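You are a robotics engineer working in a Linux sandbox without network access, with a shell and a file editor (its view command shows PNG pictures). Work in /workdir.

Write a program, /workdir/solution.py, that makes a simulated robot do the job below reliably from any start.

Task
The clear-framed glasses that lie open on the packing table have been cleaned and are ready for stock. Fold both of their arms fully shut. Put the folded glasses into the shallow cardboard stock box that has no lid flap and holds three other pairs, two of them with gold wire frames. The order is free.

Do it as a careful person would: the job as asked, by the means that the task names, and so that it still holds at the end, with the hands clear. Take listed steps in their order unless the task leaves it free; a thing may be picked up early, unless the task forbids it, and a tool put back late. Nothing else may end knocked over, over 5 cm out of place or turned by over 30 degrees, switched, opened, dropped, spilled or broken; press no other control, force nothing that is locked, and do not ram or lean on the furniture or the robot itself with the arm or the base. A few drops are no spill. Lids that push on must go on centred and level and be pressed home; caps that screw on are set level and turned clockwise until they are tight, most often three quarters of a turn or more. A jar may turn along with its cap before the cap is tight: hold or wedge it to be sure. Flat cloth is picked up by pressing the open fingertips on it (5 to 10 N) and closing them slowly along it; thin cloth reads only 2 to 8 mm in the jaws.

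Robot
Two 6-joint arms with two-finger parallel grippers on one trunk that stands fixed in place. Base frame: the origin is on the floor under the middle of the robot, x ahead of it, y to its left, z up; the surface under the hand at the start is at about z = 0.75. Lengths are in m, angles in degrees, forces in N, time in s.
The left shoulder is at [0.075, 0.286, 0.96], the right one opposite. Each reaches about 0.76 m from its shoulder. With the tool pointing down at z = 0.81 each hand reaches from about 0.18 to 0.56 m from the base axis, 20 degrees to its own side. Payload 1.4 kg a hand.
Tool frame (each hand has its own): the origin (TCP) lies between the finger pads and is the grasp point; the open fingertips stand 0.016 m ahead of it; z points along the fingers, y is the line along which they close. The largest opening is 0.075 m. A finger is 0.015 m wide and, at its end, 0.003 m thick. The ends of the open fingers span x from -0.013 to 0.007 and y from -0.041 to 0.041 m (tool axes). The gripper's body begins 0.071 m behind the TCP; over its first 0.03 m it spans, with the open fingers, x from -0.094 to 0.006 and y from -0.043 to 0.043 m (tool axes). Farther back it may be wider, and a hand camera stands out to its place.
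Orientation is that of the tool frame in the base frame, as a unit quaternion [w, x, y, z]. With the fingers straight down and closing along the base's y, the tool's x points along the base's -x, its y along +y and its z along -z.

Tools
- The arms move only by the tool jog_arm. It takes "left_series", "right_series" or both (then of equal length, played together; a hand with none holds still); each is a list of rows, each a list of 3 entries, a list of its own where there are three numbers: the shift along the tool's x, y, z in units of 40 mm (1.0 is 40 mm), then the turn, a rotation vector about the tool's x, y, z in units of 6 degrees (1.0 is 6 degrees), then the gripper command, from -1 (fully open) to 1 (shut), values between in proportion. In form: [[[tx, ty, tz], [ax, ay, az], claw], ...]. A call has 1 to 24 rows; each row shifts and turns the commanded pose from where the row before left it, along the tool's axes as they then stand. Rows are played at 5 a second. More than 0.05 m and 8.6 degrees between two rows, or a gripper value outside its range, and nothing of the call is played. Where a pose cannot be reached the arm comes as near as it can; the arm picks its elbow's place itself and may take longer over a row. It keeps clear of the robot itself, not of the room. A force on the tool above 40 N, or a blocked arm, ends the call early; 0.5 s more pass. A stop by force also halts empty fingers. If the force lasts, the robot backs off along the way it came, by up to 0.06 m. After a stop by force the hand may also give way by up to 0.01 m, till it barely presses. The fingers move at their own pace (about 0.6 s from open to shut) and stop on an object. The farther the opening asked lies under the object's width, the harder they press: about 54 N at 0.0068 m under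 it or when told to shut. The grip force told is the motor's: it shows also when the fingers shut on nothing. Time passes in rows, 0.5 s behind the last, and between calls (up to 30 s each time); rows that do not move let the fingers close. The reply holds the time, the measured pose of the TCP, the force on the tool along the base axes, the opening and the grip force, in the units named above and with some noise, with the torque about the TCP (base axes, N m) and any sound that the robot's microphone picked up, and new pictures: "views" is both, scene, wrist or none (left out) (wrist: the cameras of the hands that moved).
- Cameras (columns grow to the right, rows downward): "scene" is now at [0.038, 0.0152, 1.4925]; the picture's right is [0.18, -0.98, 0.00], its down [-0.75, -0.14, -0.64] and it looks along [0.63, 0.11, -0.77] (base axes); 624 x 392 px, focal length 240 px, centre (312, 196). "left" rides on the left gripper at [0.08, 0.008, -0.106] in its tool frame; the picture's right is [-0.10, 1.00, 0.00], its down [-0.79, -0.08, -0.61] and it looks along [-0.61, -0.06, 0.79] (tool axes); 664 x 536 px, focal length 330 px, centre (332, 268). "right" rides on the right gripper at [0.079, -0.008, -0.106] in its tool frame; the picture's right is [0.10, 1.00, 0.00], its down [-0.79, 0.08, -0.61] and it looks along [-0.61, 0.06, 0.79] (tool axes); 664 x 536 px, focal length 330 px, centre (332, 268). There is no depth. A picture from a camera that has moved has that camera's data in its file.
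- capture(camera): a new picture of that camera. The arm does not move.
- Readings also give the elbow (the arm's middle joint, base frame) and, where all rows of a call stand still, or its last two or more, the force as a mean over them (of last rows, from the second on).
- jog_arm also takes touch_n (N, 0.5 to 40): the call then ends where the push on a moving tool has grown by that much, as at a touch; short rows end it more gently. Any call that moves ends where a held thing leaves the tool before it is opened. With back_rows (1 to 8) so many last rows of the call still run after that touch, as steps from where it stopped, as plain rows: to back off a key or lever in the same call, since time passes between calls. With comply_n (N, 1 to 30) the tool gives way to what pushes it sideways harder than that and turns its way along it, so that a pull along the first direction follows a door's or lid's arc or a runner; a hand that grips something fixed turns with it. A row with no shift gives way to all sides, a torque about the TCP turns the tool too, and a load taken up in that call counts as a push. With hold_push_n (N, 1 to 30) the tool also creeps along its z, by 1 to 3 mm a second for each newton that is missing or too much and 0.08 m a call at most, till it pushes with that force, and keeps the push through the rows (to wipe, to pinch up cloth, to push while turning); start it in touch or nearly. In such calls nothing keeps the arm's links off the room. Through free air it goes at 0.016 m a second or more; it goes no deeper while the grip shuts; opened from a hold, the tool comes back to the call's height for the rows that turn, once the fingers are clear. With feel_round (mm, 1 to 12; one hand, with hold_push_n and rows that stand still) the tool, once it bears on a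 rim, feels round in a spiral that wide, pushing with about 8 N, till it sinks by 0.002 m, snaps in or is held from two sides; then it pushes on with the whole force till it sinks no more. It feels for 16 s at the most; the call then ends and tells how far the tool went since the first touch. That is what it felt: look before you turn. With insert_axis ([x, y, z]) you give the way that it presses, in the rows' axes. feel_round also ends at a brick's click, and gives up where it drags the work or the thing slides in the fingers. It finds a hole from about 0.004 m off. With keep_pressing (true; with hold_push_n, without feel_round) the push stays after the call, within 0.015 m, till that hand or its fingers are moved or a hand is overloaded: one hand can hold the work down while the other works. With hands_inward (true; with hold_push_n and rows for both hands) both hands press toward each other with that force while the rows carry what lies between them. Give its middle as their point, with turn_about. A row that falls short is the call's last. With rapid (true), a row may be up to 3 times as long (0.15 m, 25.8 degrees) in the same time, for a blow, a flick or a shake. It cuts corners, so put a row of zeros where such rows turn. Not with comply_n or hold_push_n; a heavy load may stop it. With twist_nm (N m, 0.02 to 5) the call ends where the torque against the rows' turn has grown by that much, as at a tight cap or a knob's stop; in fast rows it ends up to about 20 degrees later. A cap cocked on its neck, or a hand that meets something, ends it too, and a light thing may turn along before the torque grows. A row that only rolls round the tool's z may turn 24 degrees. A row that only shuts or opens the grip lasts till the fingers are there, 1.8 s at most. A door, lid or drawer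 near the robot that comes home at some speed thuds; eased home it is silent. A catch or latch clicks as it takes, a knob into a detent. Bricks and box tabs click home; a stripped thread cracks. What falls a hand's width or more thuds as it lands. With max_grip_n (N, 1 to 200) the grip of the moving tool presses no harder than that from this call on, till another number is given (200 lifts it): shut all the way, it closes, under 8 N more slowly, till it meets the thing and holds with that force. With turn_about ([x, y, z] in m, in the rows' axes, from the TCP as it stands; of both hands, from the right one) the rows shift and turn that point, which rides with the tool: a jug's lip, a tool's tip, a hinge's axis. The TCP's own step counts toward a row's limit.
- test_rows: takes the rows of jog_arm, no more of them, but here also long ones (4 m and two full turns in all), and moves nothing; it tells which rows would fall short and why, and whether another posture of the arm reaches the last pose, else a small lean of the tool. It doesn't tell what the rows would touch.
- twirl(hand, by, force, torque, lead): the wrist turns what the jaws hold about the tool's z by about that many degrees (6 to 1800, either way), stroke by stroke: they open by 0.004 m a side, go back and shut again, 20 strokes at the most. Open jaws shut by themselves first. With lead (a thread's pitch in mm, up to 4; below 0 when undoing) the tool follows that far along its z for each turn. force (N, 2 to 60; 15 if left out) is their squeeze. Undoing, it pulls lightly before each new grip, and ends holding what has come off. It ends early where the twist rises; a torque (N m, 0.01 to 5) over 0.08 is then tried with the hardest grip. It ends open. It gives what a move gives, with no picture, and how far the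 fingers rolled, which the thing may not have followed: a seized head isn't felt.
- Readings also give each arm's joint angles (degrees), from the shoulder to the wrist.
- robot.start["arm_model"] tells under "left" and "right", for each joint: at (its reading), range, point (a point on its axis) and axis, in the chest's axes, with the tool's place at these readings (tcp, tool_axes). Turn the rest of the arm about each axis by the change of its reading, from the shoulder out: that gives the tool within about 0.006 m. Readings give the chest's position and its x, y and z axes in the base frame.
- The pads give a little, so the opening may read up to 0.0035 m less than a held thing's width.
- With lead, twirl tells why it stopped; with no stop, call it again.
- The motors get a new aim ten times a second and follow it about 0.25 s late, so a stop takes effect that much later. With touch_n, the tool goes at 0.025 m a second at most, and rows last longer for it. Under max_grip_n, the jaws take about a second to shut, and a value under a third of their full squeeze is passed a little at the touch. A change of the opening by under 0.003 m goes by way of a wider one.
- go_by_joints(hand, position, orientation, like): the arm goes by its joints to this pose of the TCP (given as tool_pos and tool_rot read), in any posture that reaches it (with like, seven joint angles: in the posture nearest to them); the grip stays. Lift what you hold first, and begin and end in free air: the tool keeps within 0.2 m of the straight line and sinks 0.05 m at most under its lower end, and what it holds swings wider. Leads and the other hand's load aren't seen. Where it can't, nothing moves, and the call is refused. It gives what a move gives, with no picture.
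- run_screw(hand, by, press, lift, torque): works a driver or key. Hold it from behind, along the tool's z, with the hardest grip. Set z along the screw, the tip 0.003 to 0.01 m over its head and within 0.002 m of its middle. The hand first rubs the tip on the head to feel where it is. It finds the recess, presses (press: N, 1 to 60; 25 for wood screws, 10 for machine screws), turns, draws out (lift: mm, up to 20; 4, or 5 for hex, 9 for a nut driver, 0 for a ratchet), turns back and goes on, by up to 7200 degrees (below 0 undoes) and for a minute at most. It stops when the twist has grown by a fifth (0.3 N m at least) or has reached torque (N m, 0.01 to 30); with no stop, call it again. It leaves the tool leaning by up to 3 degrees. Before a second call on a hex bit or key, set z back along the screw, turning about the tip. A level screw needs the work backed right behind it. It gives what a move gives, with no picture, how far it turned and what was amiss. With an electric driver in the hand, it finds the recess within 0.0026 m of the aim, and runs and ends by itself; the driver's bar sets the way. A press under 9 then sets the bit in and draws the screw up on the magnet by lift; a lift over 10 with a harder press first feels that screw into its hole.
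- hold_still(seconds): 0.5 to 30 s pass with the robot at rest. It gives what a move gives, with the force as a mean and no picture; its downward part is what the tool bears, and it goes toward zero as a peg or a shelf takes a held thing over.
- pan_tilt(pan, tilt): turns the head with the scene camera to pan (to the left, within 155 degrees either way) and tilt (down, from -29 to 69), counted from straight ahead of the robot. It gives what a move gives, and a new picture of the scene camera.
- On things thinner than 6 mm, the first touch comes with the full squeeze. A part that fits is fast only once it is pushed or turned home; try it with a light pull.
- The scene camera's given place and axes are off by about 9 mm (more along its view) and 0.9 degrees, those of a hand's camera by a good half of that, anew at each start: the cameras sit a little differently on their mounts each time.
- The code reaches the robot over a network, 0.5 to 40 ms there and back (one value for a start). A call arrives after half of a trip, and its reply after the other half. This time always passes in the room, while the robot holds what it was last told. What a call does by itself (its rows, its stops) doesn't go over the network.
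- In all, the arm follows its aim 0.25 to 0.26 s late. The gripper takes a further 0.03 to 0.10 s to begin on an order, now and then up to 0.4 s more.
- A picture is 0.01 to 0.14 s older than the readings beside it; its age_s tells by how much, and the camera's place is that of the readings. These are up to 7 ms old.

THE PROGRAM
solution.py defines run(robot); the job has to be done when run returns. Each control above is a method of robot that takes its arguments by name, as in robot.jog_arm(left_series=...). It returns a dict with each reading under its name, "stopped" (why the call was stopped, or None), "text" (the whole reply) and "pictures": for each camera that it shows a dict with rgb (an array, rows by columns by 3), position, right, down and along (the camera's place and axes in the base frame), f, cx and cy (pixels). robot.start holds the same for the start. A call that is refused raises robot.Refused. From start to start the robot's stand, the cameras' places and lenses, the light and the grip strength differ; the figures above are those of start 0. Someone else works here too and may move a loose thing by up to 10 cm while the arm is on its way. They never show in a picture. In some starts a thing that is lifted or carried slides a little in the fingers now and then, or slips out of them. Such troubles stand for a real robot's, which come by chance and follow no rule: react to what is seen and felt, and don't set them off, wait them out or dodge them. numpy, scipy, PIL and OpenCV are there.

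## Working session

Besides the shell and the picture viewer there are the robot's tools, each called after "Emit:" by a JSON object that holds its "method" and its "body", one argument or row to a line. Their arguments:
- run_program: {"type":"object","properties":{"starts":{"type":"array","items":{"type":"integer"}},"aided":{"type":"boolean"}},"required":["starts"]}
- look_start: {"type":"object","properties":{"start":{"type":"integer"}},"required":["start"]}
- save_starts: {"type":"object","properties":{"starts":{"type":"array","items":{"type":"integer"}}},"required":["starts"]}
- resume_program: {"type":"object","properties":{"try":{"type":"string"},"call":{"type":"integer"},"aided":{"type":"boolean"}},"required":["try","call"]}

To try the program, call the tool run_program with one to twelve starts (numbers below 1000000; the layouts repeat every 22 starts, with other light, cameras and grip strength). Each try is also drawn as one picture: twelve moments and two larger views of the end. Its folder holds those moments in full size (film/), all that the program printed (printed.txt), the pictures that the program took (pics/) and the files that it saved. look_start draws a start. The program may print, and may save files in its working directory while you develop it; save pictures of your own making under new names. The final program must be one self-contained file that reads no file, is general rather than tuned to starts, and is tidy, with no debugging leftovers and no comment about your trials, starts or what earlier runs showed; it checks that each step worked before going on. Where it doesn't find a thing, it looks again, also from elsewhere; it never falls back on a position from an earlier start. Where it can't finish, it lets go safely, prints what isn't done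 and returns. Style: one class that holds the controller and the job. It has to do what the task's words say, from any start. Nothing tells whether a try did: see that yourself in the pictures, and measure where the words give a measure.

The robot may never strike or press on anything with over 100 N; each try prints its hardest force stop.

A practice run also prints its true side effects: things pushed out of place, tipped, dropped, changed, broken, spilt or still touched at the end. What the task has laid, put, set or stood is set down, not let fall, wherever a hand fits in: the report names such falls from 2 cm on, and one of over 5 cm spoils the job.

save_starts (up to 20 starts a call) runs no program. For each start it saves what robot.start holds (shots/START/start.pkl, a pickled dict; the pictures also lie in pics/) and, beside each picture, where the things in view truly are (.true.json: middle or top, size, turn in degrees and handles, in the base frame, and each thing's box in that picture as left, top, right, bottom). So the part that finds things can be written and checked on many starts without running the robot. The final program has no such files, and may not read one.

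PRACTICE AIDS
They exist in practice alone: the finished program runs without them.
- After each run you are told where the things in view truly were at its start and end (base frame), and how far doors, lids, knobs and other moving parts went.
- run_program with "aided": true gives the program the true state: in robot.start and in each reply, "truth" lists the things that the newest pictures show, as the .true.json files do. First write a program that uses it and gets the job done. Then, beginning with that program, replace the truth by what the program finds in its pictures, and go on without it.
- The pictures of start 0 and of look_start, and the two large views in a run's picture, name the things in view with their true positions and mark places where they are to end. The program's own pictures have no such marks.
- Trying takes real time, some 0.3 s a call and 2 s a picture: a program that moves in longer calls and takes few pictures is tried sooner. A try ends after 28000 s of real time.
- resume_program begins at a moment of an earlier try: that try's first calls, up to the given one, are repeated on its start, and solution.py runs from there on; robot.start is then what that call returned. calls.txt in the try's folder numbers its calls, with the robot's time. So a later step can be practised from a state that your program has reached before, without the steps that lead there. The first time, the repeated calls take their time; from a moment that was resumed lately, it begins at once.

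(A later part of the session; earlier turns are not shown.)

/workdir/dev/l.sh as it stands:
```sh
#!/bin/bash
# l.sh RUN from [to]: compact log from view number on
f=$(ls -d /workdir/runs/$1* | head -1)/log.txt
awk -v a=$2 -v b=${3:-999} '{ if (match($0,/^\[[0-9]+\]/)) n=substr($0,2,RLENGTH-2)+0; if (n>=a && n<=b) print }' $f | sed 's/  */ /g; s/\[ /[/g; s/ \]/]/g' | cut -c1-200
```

Emit:
{"method": "run_program", "body": {
  "starts": [4,5,6,7,8,9],
  "aided": true
}}

```text
start 4: the program ran to its end; ended at 563 s after 446 calls; force stops 0; side effects: none; picture: runs/023_start4/film.png
truly, at the start (base frame, m): right temple arm middle [0.559, -0.068, 0.758], turned to 0.5 degrees (shut 88.0, open 0.0); left temple arm middle [0.477, -0.164, 0.757], turned to 4.0 degrees (shut 85.0, open 0.0); clear glasses middle [0.568, -0.16, 0.773], turned -130.0 degrees; left stock box top [0.694, 0.086, 0.753], turned -135.0 degrees; clear plastic bag middle [0.477, -0.529, 0.753], its own corners [[0.426, -0.429, 0.755], [0.368, -0.5, 0.751], [0.531, -0.633, 0.751], [0.589, -0.561, 0.755]], 100% lying open; clear plastic bag middle [0.458, -0.55, 0.758], its own corners [[0.398, -0.456, 0.759], [0.348, -0.533, 0.762], [0.523, -0.647, 0.753], [0.573, -0.57, 0.759]], 100% lying open; clear plastic bag middle [0.461, -0.551, 0.755], its own corners [[0.386, -0.468, 0.754], [0.351, -0.551, 0.764], [0.54, -0.637, 0.753], [0.578, -0.553, 0.759]], 100% lying open
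truly, at the end (base frame, m): right temple arm middle [0.446, -0.036, 0.758], turned to 87.7 degrees (shut 88.0, open 0.0); left temple arm middle [0.449, -0.045, 0.752], turned to 85.0 degrees (shut 85.0, open 0.0); clear glasses middle [0.439, -0.043, 0.763], turned -74.0 degrees; left stock box top [0.694, 0.086, 0.753], turned -135.0 degrees; clear plastic bag middle [0.458, -0.55, 0.758], its own corners [[0.398, -0.456, 0.759], [0.348, -0.533, 0.762], [0.523, -0.647, 0.753], [0.573, -0.57, 0.759]], 100% lying open; clear plastic bag middle [0.477, -0.529, 0.753], its own corners [[0.426, -0.429, 0.755], [0.368, -0.5, 0.751], [0.531, -0.633, 0.751], [0.589, -0.561, 0.755]], 100% lying open; clear plastic bag middle [0.461, -0.551, 0.755], its own corners [[0.386, -0.468, 0.754], [0.351, -0.551, 0.764], [0.54, -0.637, 0.753], [0.578, -0.553, 0.759]], 100% lying open; clear plastic bag middle [0.483, -0.578, 0.761], its own corners [[0.399, -0.505, 0.761], [0.372, -0.592, 0.765], [0.571, -0.655, 0.761], [0.599, -0.567, 0.762]], 100% lying open; black mailer pile middle [0.364, -0.64, 0.758], turned -142.0 degrees
truly, parts that move: right temple arm turns from 88 (shut) to 0 (open) degrees: 0.5 at the start, 0.5 to 87.9 on the way, 87.7 at the end; left temple arm turns from 85 (shut) to 0 (open) degrees: 4 at the start, 4 to 85 on the way, 85 at the end; right temple arm turns from 88 (shut) to 0 (open) degrees: 0.5 at the start, 0.5 to 0.5 on the way, 0.5 at the end; corner tab turns from 0 (shut) to 90 (open) degrees: 0 at the start, 0 to 0 on the way, 0 at the end; corner tab turns from 0 (shut) to 90 (open) degrees: 5 at the start, 0 to 5 on the way, 5 at the end; box near end wall turns from 0 (shut) to 90 (open) degrees: 3 at the start, 0 to 3 on the way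, 0 at the end; box front wall turns from 0 (shut) to 90 (open) degrees: 0 at the start, 0 to 0 on the way, 0 at the end; box front wall turns from 0 (shut) to 90 (open) degrees: -0 at the start, -0 to -0 on the way, -0 at the end
Trouble: the left camera has lost the glasses.
Trouble: a move was stopped (stopped in row 1 (left hand): the held thing left the tool; the commanded pose is now the measured one).
While setting the glasses down: something holds the left hand back.
Trouble: the arms of the glasses are not fully shut.
Trouble: the arms of the glasses are not fully shut.
Trouble: the arms of the glasses are not fully shut.
While setting the glasses down: a move was stopped (stopped in row 3 (left hand): the held thing left the tool; the commanded pose is now the measured one).
Trouble: the arms of the glasses are not fully shut.
Trouble: the arms of the glasses are not fully shut.
Trouble: the arms of the glasses are not fully shut.
Trouble: the arms of the glasses are not fully shut.
Not done: the glasses are not folded and not seen in the stock box.

start 5: the program ran to its end; ended at 223 s after 199 calls; force stops 0; side effects: none; picture: runs/023_start5/film.png
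truly, at the start (base frame, m): right temple arm middle [0.559, 0.003, 0.758], turned to 0.5 degrees (shut 88.0, open 0.0); left temple arm middle [0.477, -0.093, 0.757], turned to 4.0 degrees (shut 85.0, open 0.0); clear glasses middle [0.568, -0.089, 0.773], turned -129.0 degrees; left stock box top [0.694, 0.156, 0.753], turned -135.0 degrees; gold wire glasses middle [0.636, 0.214, 0.766], turned -133.0 degrees; left temple arm middle [0.64, 0.204, 0.755], turned to 85.0 degrees (shut 85.0, open 0.0); right temple arm middle [0.647, 0.212, 0.761], turned to 87.6 degrees (shut 88.0, open 0.0); clear plastic bag middle [0.477, -0.458, 0.753], its own corners [[0.426, -0.358, 0.755], [0.369, -0.429, 0.751], [0.532, -0.562, 0.751], [0.589, -0.491, 0.755]], 100% lying open
truly, at the end (base frame, m): right temple arm middle [0.658, 0.141, 0.778], turned to 87.7 degrees (shut 88.0, open 0.0); left temple arm middle [0.667, 0.136, 0.772], turned to 85.0 degrees (shut 85.0, open 0.0); clear glasses middle [0.657, 0.13, 0.782], turned -37.0 degrees; left stock box top [0.694, 0.156, 0.753], turned -135.0 degrees; clear plastic bag middle [0.458, -0.479, 0.758], its own corners [[0.398, -0.385, 0.759], [0.348, -0.462, 0.762], [0.523, -0.576, 0.753], [0.573, -0.5, 0.759]], 100% lying open; clear plastic bag middle [0.461, -0.48, 0.755], its own corners [[0.386, -0.397, 0.754], [0.351, -0.48, 0.764], [0.54, -0.566, 0.753], [0.578, -0.482, 0.759]], 100% lying open; clear plastic bag middle [0.477, -0.458, 0.753], its own corners [[0.426, -0.358, 0.755], [0.369, -0.429, 0.751], [0.532, -0.562, 0.751], [0.589, -0.491, 0.755]], 100% lying open; clear plastic bag middle [0.483, -0.508, 0.761], its own corners [[0.4, -0.434, 0.761], [0.373, -0.521, 0.765], [0.571, -0.584,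 0.761], [0.599, -0.497, 0.762]], 100% lying open; black mailer pile middle [0.364, -0.569, 0.758], turned -142.0 degrees; black mailer bag middle [0.323, -0.61, 0.77], its own corners [[0.292, -0.441, 0.77], [0.174, -0.525, 0.771], [0.359, -0.786, 0.77], [0.477, -0.702, 0.771]], 100% lying open; black mailer bag middle [0.321, -0.607, 0.767], its own corners [[0.282, -0.44, 0.767], [0.168, -0.529, 0.767], [0.365, -0.781, 0.767], [0.479, -0.691, 0.768]], 100% lying open; black lens cloth middle [0.62, -0.411, 0.754], its own corners [[0.607, -0.321, 0.752], [0.628, -0.398, 0.753], [0.624, -0.494, 0.769], [0.629, -0.417, 0.753]], 73% lying open
truly, parts that move: right temple arm turns from 88 (shut) to 0 (open) degrees: 0.5 at the start, 0.5 to 0.5 on the way, 0.5 at the end; left temple arm turns from 85 (shut) to 0 (open) degrees: 4 at the start, 4 to 4 on the way, 4 at the end; left temple arm turns from 85 (shut) to 0 (open) degrees: 85 at the start, 85 to 85 on the way, 85 at the end; right temple arm turns from 88 (shut) to 0 (open) degrees: 87.6 at the start, 87.6 to 87.6 on the way, 87.6 at the end; right temple arm turns from 88 (shut) to 0 (open) degrees: 0.5 at the start, 0.5 to 87.7 on the way, 87.7 at the end; left temple arm turns from 85 (shut) to 0 (open) degrees: 4 at the start, 4 to 85 on the way, 85 at the end; corner tab turns from 0 (shut) to 90 (open) degrees: 0 at the start, 0 to 0 on the way, 0 at the end; corner tab turns from 0 (shut) to 90 (open) degrees: 5 at the start, 0 to 5 on the way, 5 at the end
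The glasses are folded and lie in the stock box.

start 6: the program ran to its end; ended at 464 s after 392 calls; force stops 0; side effects: none; picture: runs/023_start6/film.png
truly, at the start (base frame, m): right temple arm middle [0.489, 0.003, 0.758], turned to 0.5 degrees (shut 88.0, open 0.0); left temple arm middle [0.406, -0.093, 0.757], turned to 4.0 degrees (shut 85.0, open 0.0); clear glasses middle [0.498, -0.089, 0.773], turned -129.0 degrees; left stock box top [0.623, 0.156, 0.753], turned -135.0 degrees; gold wire glasses middle [0.565, 0.214, 0.766], turned -133.0 degrees; left temple arm middle [0.57, 0.204, 0.755], turned to 85.0 degrees (shut 85.0, open 0.0); right temple arm middle [0.576, 0.212, 0.761], turned to 87.6 degrees (shut 88.0, open 0.0); gold pilot sunglasses middle [0.615, 0.165, 0.766], turned -137.0 degrees; left stock box middle [0.623, 0.156, 0.779], turned -135.0 degrees
truly, at the end (base frame, m): right temple arm middle [0.574, 0.134, 0.782], turned to 87.7 degrees (shut 88.0, open 0.0); left temple arm middle [0.579, 0.126, 0.787], turned to 85.0 degrees (shut 85.0, open 0.0); clear glasses middle [0.584, 0.135, 0.777], turned -56.0 degrees; left stock box top [0.623, 0.156, 0.753], turned -135.0 degrees; clear plastic bag middle [0.388, -0.479, 0.758], its own corners [[0.327, -0.385, 0.759], [0.277, -0.462, 0.762], [0.452, -0.576, 0.753], [0.503, -0.5, 0.759]], 100% lying open; clear plastic bag middle [0.406, -0.458, 0.753], its own corners [[0.356, -0.358, 0.755], [0.298, -0.429, 0.751], [0.461, -0.562, 0.751], [0.519, -0.491, 0.755]], 100% lying open; clear plastic bag middle [0.39, -0.48, 0.755], its own corners [[0.316, -0.397, 0.754], [0.28, -0.48, 0.764], [0.47, -0.566, 0.753], [0.507, -0.482, 0.759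]], 100% lying open; clear plastic bag middle [0.412, -0.508, 0.761], its own corners [[0.329, -0.434, 0.761], [0.302, -0.521, 0.765], [0.501, -0.584, 0.761], [0.529, -0.497, 0.762]], 100% lying open; black lens cloth middle [0.55, -0.411, 0.754], its own corners [[0.536, -0.321, 0.752], [0.557, -0.398, 0.753], [0.553, -0.494, 0.769], [0.558, -0.417, 0.753]], 73% lying open; black mailer pile middle [0.294, -0.569, 0.758], turned -142.0 degrees; black mailer bag middle [0.252, -0.61, 0.77], its own corners [[0.221, -0.441, 0.77], [0.103, -0.525, 0.771], [0.288, -0.786, 0.77], [0.406, -0.702, 0.771]], 100% lying open; black mailer bag middle [0.25, -0.607, 0.767], its own corners [[0.211, -0.44, 0.767], [0.097, -0.529, 0.767], [0.294, -0.781, 0.767], [0.408, -0.691, 0.768]], 100% lying open; cutting mat middle [0.597, -0.335, 0.751], turned -135.0 degrees; pink square glasses middle [0.583, -0.571, 0.768], turned -135.0 degrees; right stock box flap middle [0.677, -0.549, 0.841], turned to -3.0 degrees (shut 90.0, open 0.0); gold wire glasses middle [0.565, 0.214, 0.766], turned -133.0 degrees
truly, parts that move: right temple arm turns from 88 (shut) to 0 (open) degrees: 0.5 at the start, 0.5 to 0.5 on the way, 0.5 at the end; left temple arm turns from 85 (shut) to 0 (open) degrees: 4 at the start, 4 to 4 on the way, 4 at the end; left temple arm turns from 85 (shut) to 0 (open) degrees: 85 at the start, 85 to 85 on the way, 85 at the end; right temple arm turns from 88 (shut) to 0 (open) degrees: 87.6 at the start, 87.6 to 87.7 on the way, 87.7 at the end; right temple arm turns from 88 (shut) to 0 (open) degrees: 0.5 at the start, 0.5 to 87.7 on the way, 87.7 at the end; left temple arm turns from 85 (shut) to 0 (open) degrees: 4 at the start, 4 to 85 on the way, 85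 at the end; right stock box flap turns from 90 (shut) to 0 (open) degrees: -3 at the start, -3 to -3 on the way, -3 at the end; corner tab turns from 0 (shut) to 90 (open) degrees: 0 at the start, 0 to 0 on the way, 0 at the end
Trouble: a move was stopped (stopped in row 1 (left hand): the held thing left the tool; the commanded pose is now the measured one).
While setting the glasses down: something holds the left hand back.
Trouble: a move was stopped (stopped in row 3 (left hand): the held thing left the tool; the commanded pose is now the measured one).
While setting the glasses down: something holds the left hand back.
Trouble: the left camera has lost the glasses.
While drawing back: a move was stopped (stopped in row 1 (left hand): the held thing left the tool; the commanded pose is now the measured one).
Trouble: something holds the left hand back.
Trouble: something holds the left hand back.
The glasses are folded and lie in the stock box.

start 7: the program ran to its end; ended at 564 s after 324 calls; force stops 0; side effects: none; picture: runs/023_start7/film.png
truly, at the start (base frame, m): right temple arm middle [0.524, -0.032, 0.758], turned to 0.5 degrees (shut 88.0, open 0.0); left temple arm middle [0.442, -0.129, 0.757], turned to 4.0 degrees (shut 85.0, open 0.0); clear glasses middle [0.533, -0.124, 0.773], turned -129.0 degrees; left stock box top [0.658, 0.121, 0.753], turned -135.0 degrees; gold wire glasses middle [0.601, 0.179, 0.766], turned -133.0 degrees; left temple arm middle [0.605, 0.169, 0.755], turned to 85.0 degrees (shut 85.0, open 0.0); right temple arm middle [0.612, 0.176, 0.761], turned to 87.6 degrees (shut 88.0, open 0.0); clear plastic bag middle [0.441, -0.494, 0.753], its own corners [[0.391, -0.394, 0.755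], [0.333, -0.465, 0.751], [0.496, -0.597, 0.751], [0.554, -0.526, 0.755]], 100% lying open
truly, at the end (base frame, m): right temple arm middle [0.617, 0.113, 0.783], turned to 87.7 degrees (shut 88.0, open 0.0); left temple arm middle [0.626, 0.11, 0.777], turned to 85.0 degrees (shut 85.0, open 0.0); clear glasses middle [0.614, 0.102, 0.781], turned -40.0 degrees; left stock box top [0.658, 0.121, 0.753], turned -135.0 degrees; clear plastic bag middle [0.423, -0.514, 0.758], its own corners [[0.362, -0.42, 0.759], [0.313, -0.497, 0.762], [0.488, -0.612, 0.753], [0.538, -0.535, 0.759]], 100% lying open; clear plastic bag middle [0.441, -0.494, 0.753], its own corners [[0.391, -0.394, 0.755], [0.333, -0.465, 0.751], [0.496, -0.597, 0.751], [0.554, -0.526, 0.755]], 100% lying open; clear plastic bag middle [0.426, -0.515, 0.755], its own corners [[0.351, -0.432, 0.754], [0.315, -0.516, 0.764], [0.505, -0.601, 0.753], [0.543, -0.518, 0.759]], 100% lying open; clear plastic bag middle [0.448, -0.543, 0.761], its own corners [[0.364, -0.469, 0.761], [0.337, -0.557, 0.765], [0.536, -0.619, 0.761], [0.564, -0.532, 0.762]], 100% lying open; black mailer pile middle [0.329, -0.604, 0.758], turned -142.0 degrees; black lens cloth middle [0.585, -0.446, 0.754], its own corners [[0.572, -0.356, 0.752], [0.592, -0.434, 0.753], [0.589, -0.529, 0.769], [0.593, -0.453, 0.753]], 73% lying open; black mailer bag middle [0.288, -0.646, 0.77], its own corners [[0.257, -0.476, 0.77], [0.139, -0.56, 0.771], [0.324, -0.821, 0.77], [0.442, -0.737, 0.771]], 100% lying open; black mailer bag middle [0.286, -0.643, 0.767], its own corners [[0.246, -0.475, 0.767], [0.132, -0.564, 0.767], [0.33, -0.816, 0.767], [0.444, -0.727, 0.768]], 100% lying open
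truly, parts that move: right temple arm turns from 88 (shut) to 0 (open) degrees: 0.5 at the start, 0.5 to 0.5 on the way, 0.5 at the end; left temple arm turns from 85 (shut) to 0 (open) degrees: 4 at the start, 4 to 4 on the way, 4 at the end; left temple arm turns from 85 (shut) to 0 (open) degrees: 85 at the start, 85 to 85 on the way, 85 at the end; right temple arm turns from 88 (shut) to 0 (open) degrees: 87.6 at the start, 87.6 to 87.7 on the way, 87.6 at the end; right temple arm turns from 88 (shut) to 0 (open) degrees: 0.5 at the start, 0.5 to 87.7 on the way, 87.7 at the end; left temple arm turns from 85 (shut) to 0 (open) degrees: 4 at the start, 4 to 85 on the way, 85 at the end; corner tab turns from 0 (shut) to 90 (open) degrees: 0 at the start, 0 to 0 on the way, 0 at the end; corner tab turns from 0 (shut) to 90 (open) degrees: 5 at the start, 0 to 5 on the way, 5 at the end
Trouble: the glasses are not to be seen.
Trouble: the glasses are out of reach.
Trouble: the glasses are not to be seen.
Trouble: the glasses are not to be seen.
Trouble: the glasses are not to be seen.
Trouble: the glasses are out of reach.
Trouble: the glasses are not to be seen.
Trouble: the glasses are not to be seen.
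Not done: the glasses are folded, but not seen in the stock box.

start 8: the program ran to its end; ended at 262 s after 228 calls; force stops 0; side effects: none; picture: runs/023_start8/film.png
truly, at the start (base frame, m): right temple arm middle [0.559, -0.068, 0.758], turned to 0.5 degrees (shut 88.0, open 0.0); left temple arm middle [0.477, -0.164, 0.757], turned to 4.0 degrees (shut 85.0, open 0.0); clear glasses middle [0.568, -0.16, 0.773], turned -129.0 degrees; left stock box top [0.694, 0.086, 0.753], turned -135.0 degrees; clear plastic bag middle [0.477, -0.529, 0.753], its own corners [[0.426, -0.429, 0.755], [0.369, -0.5, 0.751], [0.532, -0.633, 0.751], [0.589, -0.561, 0.755]], 100% lying open; clear plastic bag middle [0.458, -0.55, 0.758], its own corners [[0.398, -0.456, 0.759], [0.348, -0.533, 0.762], [0.523, -0.647, 0.753], [0.573, -0.57, 0.759]], 100% lying open; clear plastic bag middle [0.461, -0.551, 0.755], its own corners [[0.386, -0.468, 0.754], [0.351, -0.551, 0.764], [0.54, -0.637, 0.753], [0.578, -0.553, 0.759]], 100% lying open; gold wire glasses middle [0.636, 0.144, 0.766], turned -133.0 degrees
truly, at the end (base frame, m): right temple arm middle [0.657, 0.076, 0.779], turned to 87.7 degrees (shut 88.0, open 0.0); left temple arm middle [0.665, 0.07, 0.773], turned to 85.0 degrees (shut 85.0, open 0.0); clear glasses middle [0.654, 0.065, 0.782], turned -46.0 degrees; left stock box top [0.694, 0.086, 0.753], turned -135.0 degrees; clear plastic bag middle [0.458, -0.55, 0.758], its own corners [[0.398, -0.456, 0.759], [0.348, -0.533, 0.762], [0.523, -0.647, 0.753], [0.573, -0.57, 0.759]], 100% lying open; clear plastic bag middle [0.477, -0.529, 0.753], its own corners [[0.426, -0.429, 0.755], [0.369, -0.5, 0.751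], [0.532, -0.633, 0.751], [0.589, -0.561, 0.755]], 100% lying open; clear plastic bag middle [0.461, -0.551, 0.755], its own corners [[0.386, -0.468, 0.754], [0.351, -0.551, 0.764], [0.54, -0.637, 0.753], [0.578, -0.553, 0.759]], 100% lying open; clear plastic bag middle [0.483, -0.578, 0.761], its own corners [[0.4, -0.505, 0.761], [0.373, -0.592, 0.765], [0.571, -0.655, 0.761], [0.599, -0.567, 0.762]], 100% lying open
truly, parts that move: right temple arm turns from 88 (shut) to 0 (open) degrees: 0.5 at the start, 0.5 to 87.7 on the way, 87.7 at the end; left temple arm turns from 85 (shut) to 0 (open) degrees: 4 at the start, 3.9 to 85 on the way, 85 at the end; right temple arm turns from 88 (shut) to 0 (open) degrees: 0.5 at the start, 0.5 to 0.5 on the way, 0.5 at the end; left temple arm turns from 85 (shut) to 0 (open) degrees: 4 at the start, 4 to 4 on the way, 4 at the end; corner tab turns from 0 (shut) to 90 (open) degrees: 0 at the start, 0 to 0 on the way, 0 at the end; corner tab turns from 0 (shut) to 90 (open) degrees: 5 at the start, 0 to 5 on the way, 5 at the end; box near end wall turns from 0 (shut) to 90 (open) degrees: 3 at the start, 3 to 3 on the way, 3 at the end; right temple arm turns from 88 (shut) to 0 (open) degrees: 87.6 at the start, 87.6 to 87.6 on the way, 87.6 at the end
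Trouble: the left camera has lost the glasses.
The glasses are folded and lie in the stock box.

start 9: the program ran to its end; ended at 932 s after 770 calls; force stops 0; side effects: none; picture: runs/023_start9/film.png
truly, at the start (base frame, m): right temple arm middle [0.559, 0.003, 0.758], turned to 0.5 degrees (shut 88.0, open 0.0); left temple arm middle [0.477, -0.093, 0.757], turned to 4.0 degrees (shut 85.0, open 0.0); clear glasses middle [0.568, -0.089, 0.773], turned -129.0 degrees; left stock box top [0.694, 0.156, 0.753], turned -135.0 degrees; gold wire glasses middle [0.636, 0.214, 0.766], turned -133.0 degrees; left temple arm middle [0.64, 0.204, 0.755], turned to 85.0 degrees (shut 85.0, open 0.0); right temple arm middle [0.647, 0.212, 0.761], turned to 87.6 degrees (shut 88.0, open 0.0); clear plastic bag middle [0.477, -0.458, 0.753], its own corners [[0.426, -0.358, 0.755], [0.369, -0.429, 0.751], [0.532, -0.562, 0.751], [0.589, -0.491, 0.755]], 100% lying open; clear plastic bag middle [0.458, -0.479, 0.758], its own corners [[0.398, -0.385, 0.759], [0.348, -0.462, 0.762], [0.523, -0.576, 0.753], [0.573, -0.5, 0.759]], 100% lying open; clear plastic bag middle [0.461, -0.48, 0.755], its own corners [[0.386, -0.397, 0.754], [0.351, -0.48, 0.764], [0.54, -0.566, 0.753], [0.578, -0.482, 0.759]], 100% lying open; gold pilot sunglasses middle [0.686, 0.165, 0.766], turned -137.0 degrees
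truly, at the end (base frame, m): right temple arm middle [0.472, -0.036, 0.757], turned to 72.0 degrees (shut 88.0, open 0.0); left temple arm middle [0.473, -0.053, 0.76], turned to 85.0 degrees (shut 85.0, open 0.0); clear glasses middle [0.483, -0.053, 0.771], turned -126.0 degrees; left stock box top [0.694, 0.156, 0.753], turned -135.0 degrees; clear plastic bag middle [0.458, -0.479, 0.758], its own corners [[0.398, -0.385, 0.759], [0.348, -0.462, 0.762], [0.523, -0.576, 0.753], [0.573, -0.5, 0.759]], 100% lying open; clear plastic bag middle [0.461, -0.48, 0.755], its own corners [[0.386, -0.397, 0.754], [0.351, -0.48, 0.764], [0.54, -0.566, 0.753], [0.578, -0.482, 0.759]], 100% lying open; clear plastic bag middle [0.477, -0.458, 0.753], its own corners [[0.426, -0.358, 0.755], [0.369, -0.429, 0.751], [0.532, -0.562, 0.751], [0.589, -0.491, 0.755]], 100% lying open; clear plastic bag middle [0.483, -0.508, 0.761], its own corners [[0.4, -0.434, 0.761], [0.373, -0.521, 0.765], [0.571, -0.584, 0.761], [0.599, -0.497, 0.762]], 100% lying open; black mailer pile middle [0.364, -0.569, 0.758], turned -142.0 degrees; black mailer bag middle [0.323, -0.61, 0.77], its own corners [[0.292, -0.441, 0.77], [0.174, -0.525, 0.771], [0.359, -0.786, 0.77], [0.477, -0.702, 0.771]], 100% lying open; black mailer bag middle [0.321, -0.607, 0.767], its own corners [[0.282, -0.44, 0.767], [0.168, -0.529, 0.767], [0.365, -0.781, 0.767], [0.479, -0.691, 0.768]], 100% lying open
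truly, parts that move: right temple arm turns from 88 (shut) to 0 (open) degrees: 0.5 at the start, 0.5 to 0.5 on the way, 0.5 at the end; left temple arm turns from 85 (shut) to 0 (open) degrees: 4 at the start, 4 to 4 on the way, 4 at the end; left temple arm turns from 85 (shut) to 0 (open) degrees: 85 at the start, 85 to 85 on the way, 85 at the end; right temple arm turns from 88 (shut) to 0 (open) degrees: 87.6 at the start, 87.6 to 87.6 on the way, 87.6 at the end; right temple arm turns from 88 (shut) to 0 (open) degrees: 0.5 at the start, 0.5 to 72 on the way, 72 at the end; left temple arm turns from 85 (shut) to 0 (open) degrees: 4 at the start, 4 to 85 on the way, 85 at the end; corner tab turns from 0 (shut) to 90 (open) degrees: 0 at the start, 0 to 0 on the way, 0 at the end; corner tab turns from 0 (shut) to 90 (open) degrees: 5 at the start, 0 to 5 on the way, 5 at the end
Trouble: something holds the left hand back.
Trouble: something holds the left hand back.
Trouble: something holds the left hand back.
Trouble: something holds the left hand back.
Trouble: something holds the left hand back.
Trouble: something holds the left hand back.
Trouble: something holds the left hand back.
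Trouble: something holds the left hand back.
Trouble: something holds the left hand back.
Trouble: something holds the left hand back.
Not done: the glasses are not folded and not seen in the stock box.
```

```bash
cd /workdir; cat > dev/s.sh <<'E'
#!/bin/bash
# s.sh RUN from [to]: very compact log
/workdir/dev/l.sh $1 $2 $3 | sed -E 's/(0\.[0-9]{3})[0-9]/\1/g; s/ (err\[[^]]*\]) \[[^]]*\]/ \1/; s/<run_path>.Trouble: //; s/0\./\./g; s/\.0 / /g; s/folds/f/; s/yaw /y/' | grep -v "scene box"
E
chmod +x dev/s.sh; dev/s.sh 023_start4 29 62
```

```text
[29] t105.4 right p[.461 -.076 .78] y46.9 z[.13 -.15 .98] x.02 f[82.5 86.6] sup[1. 1. .69] 34 | G[.466, -.088, .798] y-134 t102 l=85 r=87.7
[30] t112.5 right p[.461 -.076 .780] y47 z[.13 -.15 .98] x.02 f[82.5 86.7] sup[1. 1. .69] 34 | G[.466, -.088, .798] y-134 t102 l=85 r=87.7
 right p[.470 -.092 .802] err[-.8 -1.3 .4] lead[2. 1. 6.] F[-.9, .7, -2.1] w.003 g18.4 
 right p[.470 -.091 .795] err[-.7 .2 .4] lead[-2. -. -5.] F[-4.2, -1.1, 2.2] w.003 g18.7 
[31] t118.9 right p[.462 -.076 .768] y129.7 z[-.36 -.32 .88] x.01 f[82.6 86.8] sup[.92 1. .69] 33 | G[.455, -.088, .784] y-51 t62 l=85 r=87.7
 right p[.471 -.090 .784] err[.8 .4 -.1] lead[4. 2. 6.] F[2.5, .6, -2.3] w.003 g18.4 
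 jaws right p[.471 -.090 .781] err[3.2 1.1 7.3] lead[. . .] F[-2.4, -1.4, 2.8] w.019 g 
[32] t131 right p[.455 -.089 .759] y128.3 z[-.45 -.28 .85] x-.07 f[83.7 88.] sup[1. 1. 1.] 106 | G[.445, -.096, .768] y-54 t59 l=85 r=87.6
 right p[.473 -.074 .836] err[.9 .4 .4] lead[-3. -1. -4.] F[1.5, .8, 1.1] w.065 g.1 
[33] t134.8 right p[.454 -.090 .757] y128.6 z[-.44 -.28 .85] x-.06 f[83.8 87.9] sup[1. .92 1.] 103 | G[.445, -.096, .768] y-54 t59 l=85 r=87.6
 right p[.472 -.077 .803] err[.1 -.3 -1.] lead[-1. -1. -4.] F[-.5, .7, 1.6] w.065 g 
[34] t138.5 right p[.452 -.090 .758] y128.6 z[-.44 -.28 .85] x-.07 f[83.9 88.] sup[1. 1. 1.] 108 | G[.445, -.096, .768] y-54 t59 l=85 r=87.6
 right p[.464 -.081 .796] err[.1 .3 .5] lead[6. 2. 9.] F[-.8, .2, -4.3] w.065 g 
 right p[.424 -.113 .797] err[-.7 -.5 1.] lead[1. . 6.] F[3.5, 2.3, -2.1] w.065 g.1 
[35] t151.8 scene [45, 48, 72, 54] p[.442 -.097 .759] y129.7 z[-.76 -.64 .07] x.06 f[83.2 86.4] sup[.85 .83 .71] 72 | G[.426, -.113, .763] y-5 t5 l=85 r=87.6
[36] t167.3 left p[.439 -.095 .749] y129.2 z[-.77 -.63 .01] x.15 f[84.8 84.] sup[1. 1. .92] 80 | G[.426, -.113, .763] y-5 t5 l=85 r=87.6
 left p[.407 -.077 .818] err[-.3 .1 -.4] lead[-2. 1. -6.] F[-.5, 2.3, 1.2] w.068 g.2 
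[37] t171.2 left p[.433 -.099 .737] y127.5 z[-.8 -.6 -.05] x.16 f[85.2 85.2] sup[. . .] -56 | G[.481, -.058, .763] y-58 t5 l=85 r=87.6
!! the left camera has lost the glasses
[38] t181.8 scene [-6, 68, 90, 64] p[.501 -.042 .759] y12.5 z[-.86 -.51 .06] x.03 f[84.1 81.7] sup[.98 .88 .88] 90 | G[.481, -.058, .763] y-58 t5 l=85 r=87.6
[39] t195.7 left p[.493 -.044 .748] y12.9 z[-.86 -.52 .02] x.15 f[84.6 85.] sup[.98 1. 1.] 76 | G[.481, -.058, .763] y-58 t5 l=85 r=87.6
 left p[.465 -.021 .817] err[-.4 .4 .] lead[-1. -. -6.] F[-3.8, 4.0, -.2] w.068 g 
[40] t198.8 left p[.494 -.044 .751] y12.8 z[-.86 -.51 -.01] x.15 f[85.1 88.4] sup[1. 1. 1.] 78 | G[.481, -.058, .763] y-58 t5 l=85 r=87.6
 left p[.461 -.018 .795] err[-1.2 .8 .6] lead[-4. 1. -8.] F[-2.4, 1.5, 1.6] w.068 g 
[41] t201.2 left p[.495 -.045 .750] y12.8 z[-.86 -.51 -.03] x.14 f[85.1 88.1] sup[1. 1. 1.] 67 | G[.481, -.058, .763] y-58 t5 l=85 r=87.6
 left p[.462 -.019 .775] err[.4 -.7 .1] lead[-3. 1. -9.] F[-1.7, 1.5, 1.7] w.068 g 
[42] t203.6 left p[.498 -.049 .748] y121.7 z[-.85 -.52 -.04] x.14 f[84.8 79.] sup[1. 1. 1.] 57 | G[.481, -.058, .763] y-58 t5 l=85 r=87.6
 left p[.463 -.020 .765] err[-.5 .6 -1.5] lead[1. -1. -4.] F[-5.3, 3.4, 1.9] w.068 g.1 
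 jaws left p[.467 -.023 .768] err[2.3 -.5 5.4] lead[. . .] F[-2.2, 2.2, 1.0] w.045 g1.6 
[43] t207.8 left p[.501 -.050 .748] y122 z[-.85 -.52 -.05] x.13 f[84.6 79.9] sup[1. 1. 1.] 56 | G[.482, -.057, .763] y-59 t5 l=85 r=87.6
 left p[.469 -.023 .785] err[2.2 -.1 2.9] lead[2. -. 3.] F[-3.0, 1.3, 1.0] w.026 g stopped in row 1 (left hand): the held thing left the tool; the commanded pose is now the
!! a move was stopped (stopped in row 1 (left hand): the held thing left the tool; the commanded pose is now the measured one)
 left p[.462 -.020 .866] err[-1.5 .5 .8] lead[-6. . -1.] F[-.3, .0, 2.8] w g11.4 
 left p[.470 -.026 .779] err[6.7 -5.5 9.8] lead[-26. 23. -37.] F[-5.9, 4.3, 1.6] w g11.4 
 jaws left p[.471 -.027 .779] err[33.5 -29. 47.2] lead[. . .] F[-6.0, 3.5, 1.4] w.015 g.1 
[44] t232 scene [-3, 62, 90, 70] p[.469 -.025 .757] y119.1 z[-.87 -.49 .04] x.02 f[78.2 88.7] sup[.94 .96 .92] 90 | G[.45, -.04, .763] y-59 t5 l=85 r=87.7
[45] t246 left p[.461 -.025 .749] y12.2 z[-.86 -.5 -.] x.15 f[85.1 86.3] sup[1. 1. 1.] 84 | G[.45, -.04, .763] y-59 t5 l=85 r=87.7
 left p[.432 -.002 .818] err[-. .8 .1] lead[-1. -1. -4.] F[-5.9, 5.6, 1.2] w.068 g.1 
[46] t248.4 left p[.462 -.026 .750] y12.3 z[-.86 -.5 -.02] x.15 f[85.2 88.1] sup[1. 1. 1.] 74 | G[.45, -.04, .763] y-59 t5 l=85 r=87.7
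 left p[.430 -.001 .793] err[-1.3 -.1 -.] lead[-4. . -7.] F[2.1, -.7, 2.0] w.068 g.1 
[47] t25.8 left p[.464 -.028 .749] y12.1 z[-.87 -.49 -.04] x.14 f[85.1 88.4] sup[1. 1. 1.] 66 | G[.45, -.04, .763] y-59 t5 l=85 r=87.7
 left p[.431 -.001 .774] err[.5 -.1 .1] lead[-3. 2. -7.] F[2.0, -.1, 1.3] w.068 g.1 
[48] t253.1 left p[.464 -.028 .749] y12.7 z[-.86 -.51 -.04] x.15 f[84.9 79.7] sup[1. 1. 1.] 57 | G[.45, -.04, .763] y-59 t5 l=85 r=87.7
 left p[.431 -.000 .768] err[.1 .1 -.1] lead[-1. -1. 3.] F[-.8, .6, -1.5] w.068 g.1 
 jaws left p[.430 .000 .767] err[.3 1.4 -3.7] lead[. . .] F[3.5, -1.4, .5] w.045 g15.3 
[49] t257.9 left p[.464 -.027 .749] y121 z[-.86 -.51 -.04] x.16 f[84.9 81.7] sup[1. 1. 1.] 49 | G[.45, -.041, .763] y-58 t5 l=85 r=87.6
 left p[.430 .000 .780] err[-.2 -.1 -1.6] lead[2. -3. 7.] F[.6, .6, -2.8] w.045 g16.7 
[50] t259.8 left p[.464 -.027 .761] y121 z[-.86 -.51 -.04] x.17 f[84.9 82.] sup[1. 1. 1.] 49 | G[.449, -.041, .775] y-58 t5 l=84.9 r=87.6
!! the arms of the glasses are not fully shut
 left p[.431 -.001 .870] err[-.2 -.7 2.3] lead[-2. -4. 8.] F[6.9, -5.9, -1.5] w.045 g16 
 left p[.430 . .771] err[-.9 .4 -.8] lead[-1. 3. -4.] F[-.4, .8, 2.7] w.045 g16.1 
 jaws left p[.430 . .771] err[-.4 -2.4 3.5] lead[. . .] F[-1.2, .8, 1.7] w.061 g.1 
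[51] t277.7 scene [-1, 56, 97, 64] p[.469 -.029 .757] y114.2 z[-.91 -.41 .07] x.02 f[78.4 88.] sup[.95 .92 .96] 97 | G[.45, -.043, .763] y-63 t5 l=85 r=87.6
[52] t291.7 left p[.462 -.030 .749] y116.2 z[-.9 -.44 -.01] x.14 f[85.2 86.4] sup[1. 1. 1.] 78 | G[.45, -.043, .763] y-63 t5 l=85 r=87.6
 left p[.434 -.005 .817] err[.6 .8 .4] lead[-1. . -2.] F[-5.2, 4.1, 1.4] w.068 g.1 
[53] t294.9 left p[.464 -.030 .750] y116.3 z[-.9 -.44 -.03] x.15 f[85.2 88.] sup[1. 1. 1.] 78 | G[.45, -.043, .763] y-63 t5 l=85 r=87.6
 left p[.433 -.003 .792] err[-.4 -.3 -.6] lead[-3. 1. -7.] F[-3.0, 2.3, 1.4] w.068 g.1 
[54] t297.3 left p[.464 -.033 .749] y116 z[-.9 -.43 -.03] x.14 f[85. 88.2] sup[1. 1. 1.] 63 | G[.45, -.043, .763] y-63 t5 l=85 r=87.6
 left p[.433 -.003 .774] err[-.7 -.5 .] lead[-2. 3. -6.] F[-1.2, -.1, 1.4] w.068 g 
[55] t299.4 left p[.466 -.031 .748] y116.5 z[-.9 -.44 -.03] x.15 f[84.9 89.2] sup[1. 1. 1.] 59 | G[.45, -.043, .763] y-63 t5 l=85 r=87.6
 left p[.435 -.000 .766] err[. .8 -1.3] lead[2. 3. 4.] F[1.7, -1.1, -1.7] w.068 g.1 
 jaws left p[.436 .000 .766] err[-.8 -.7 -4.7] lead[. . .] F[2.4, -.8, .0] w.045 g15.5 
[56] t304.4 left p[.468 -.030 .749] y116.6 z[-.9 -.44 -.04] x.16 f[85. 82.6] sup[1. 1. 1.] 46 | G[.451, -.043, .763] y-63 t5 l=85 r=87.6
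 left p[.435 .001 .780] err[-.7 .1 -.1] lead[4. -2. 8.] F[2.3, -1.5, -2.2] w.045 g15.4 
[57] t306.3 left p[.467 -.029 .763] y116.6 z[-.9 -.44 -.03] x.16 f[84.9 82.3] sup[1. 1. 1.] 46 | G[.45, -.043, .776] y-63 t5 l=84.9 r=87.6
!! the arms of the glasses are not fully shut
 left p[.435 -.000 .865] err[. -.2 -.4] lead[-. -1. 7.] F[6.2, -4.7, -.4] w.045 g16 
 left p[.435 -.001 .769] err[.6 -.6 -1.1] lead[2. -3. 7.] F[-4.7, 1.2, -1.5] w.045 g15.8 
 jaws left p[.435 -.001 .769] err[-2.3 2.1 -8.1] lead[. . .] F[-.8, 1.1, -.7] w.061 g.1 
[58] t326.1 scene [-6, 43, 75, 69] p[.470 -.031 .758] y113.4 z[-.92 -.4 .04] x.02 f[8. 87.8] sup[.92 .71 .58] 75 | G[.45, -.045, .763] y-65 t5 l=85 r=87.6
[59] t339.8 left p[.462 -.032 .748] y113.9 z[-.91 -.41 .01] x.14 f[85.2 85.3] sup[1. 1. 1.] 77 | G[.45, -.045, .763] y-65 t5 l=85 r=87.6
 left p[.437 -.005 .816] err[.8 1.3 -.8] lead[2. 2. -3.] F[-4.1, 2.1, -.1] w.068 g 
[60] t342.9 left p[.465 -.031 .750] y114.5 z[-.91 -.41 -.02] x.14 f[85.4 87.] sup[1. 1. 1.] 73 | G[.45, -.045, .763] y-65 t5 l=85 r=87.6
 left p[.436 -.002 .794] err[-.1 .5 1.4] lead[-1. 3. -5.] F[.4, -1.0, 1.0] w.068 g 
[61] t345.3 left p[.466 -.033 .75] y114.4 z[-.91 -.41 -.02] x.14 f[84.9 88.2] sup[1. 1. 1.] 65 | G[.45, -.045, .763] y-65 t5 l=85 r=87.6
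 left p[.436 -.001 .774] err[.1 .4 .2] lead[-2. 3. -6.] F[.8, -.3, 1.6] w.068 g.1 
[62] t347.7 left p[.466 -.033 .749] y114.8 z[-.91 -.41 -.03] x.15 f[84.9 89.2] sup[1. 1. 1.] 56 | G[.45, -.045, .763] y-65 t5 l=85 r=87.6
 left p[.436 -.002 .768] err[.4 .1 .1] lead[. 3. 3.] F[1.9, -1.6, -.9] w.068 g.1 
 jaws left p[.434 -.000 .767] err[-.9 -1.2 -4.2] lead[. . .] F[.7, -.7, -.6] w.045 g14.9 
```

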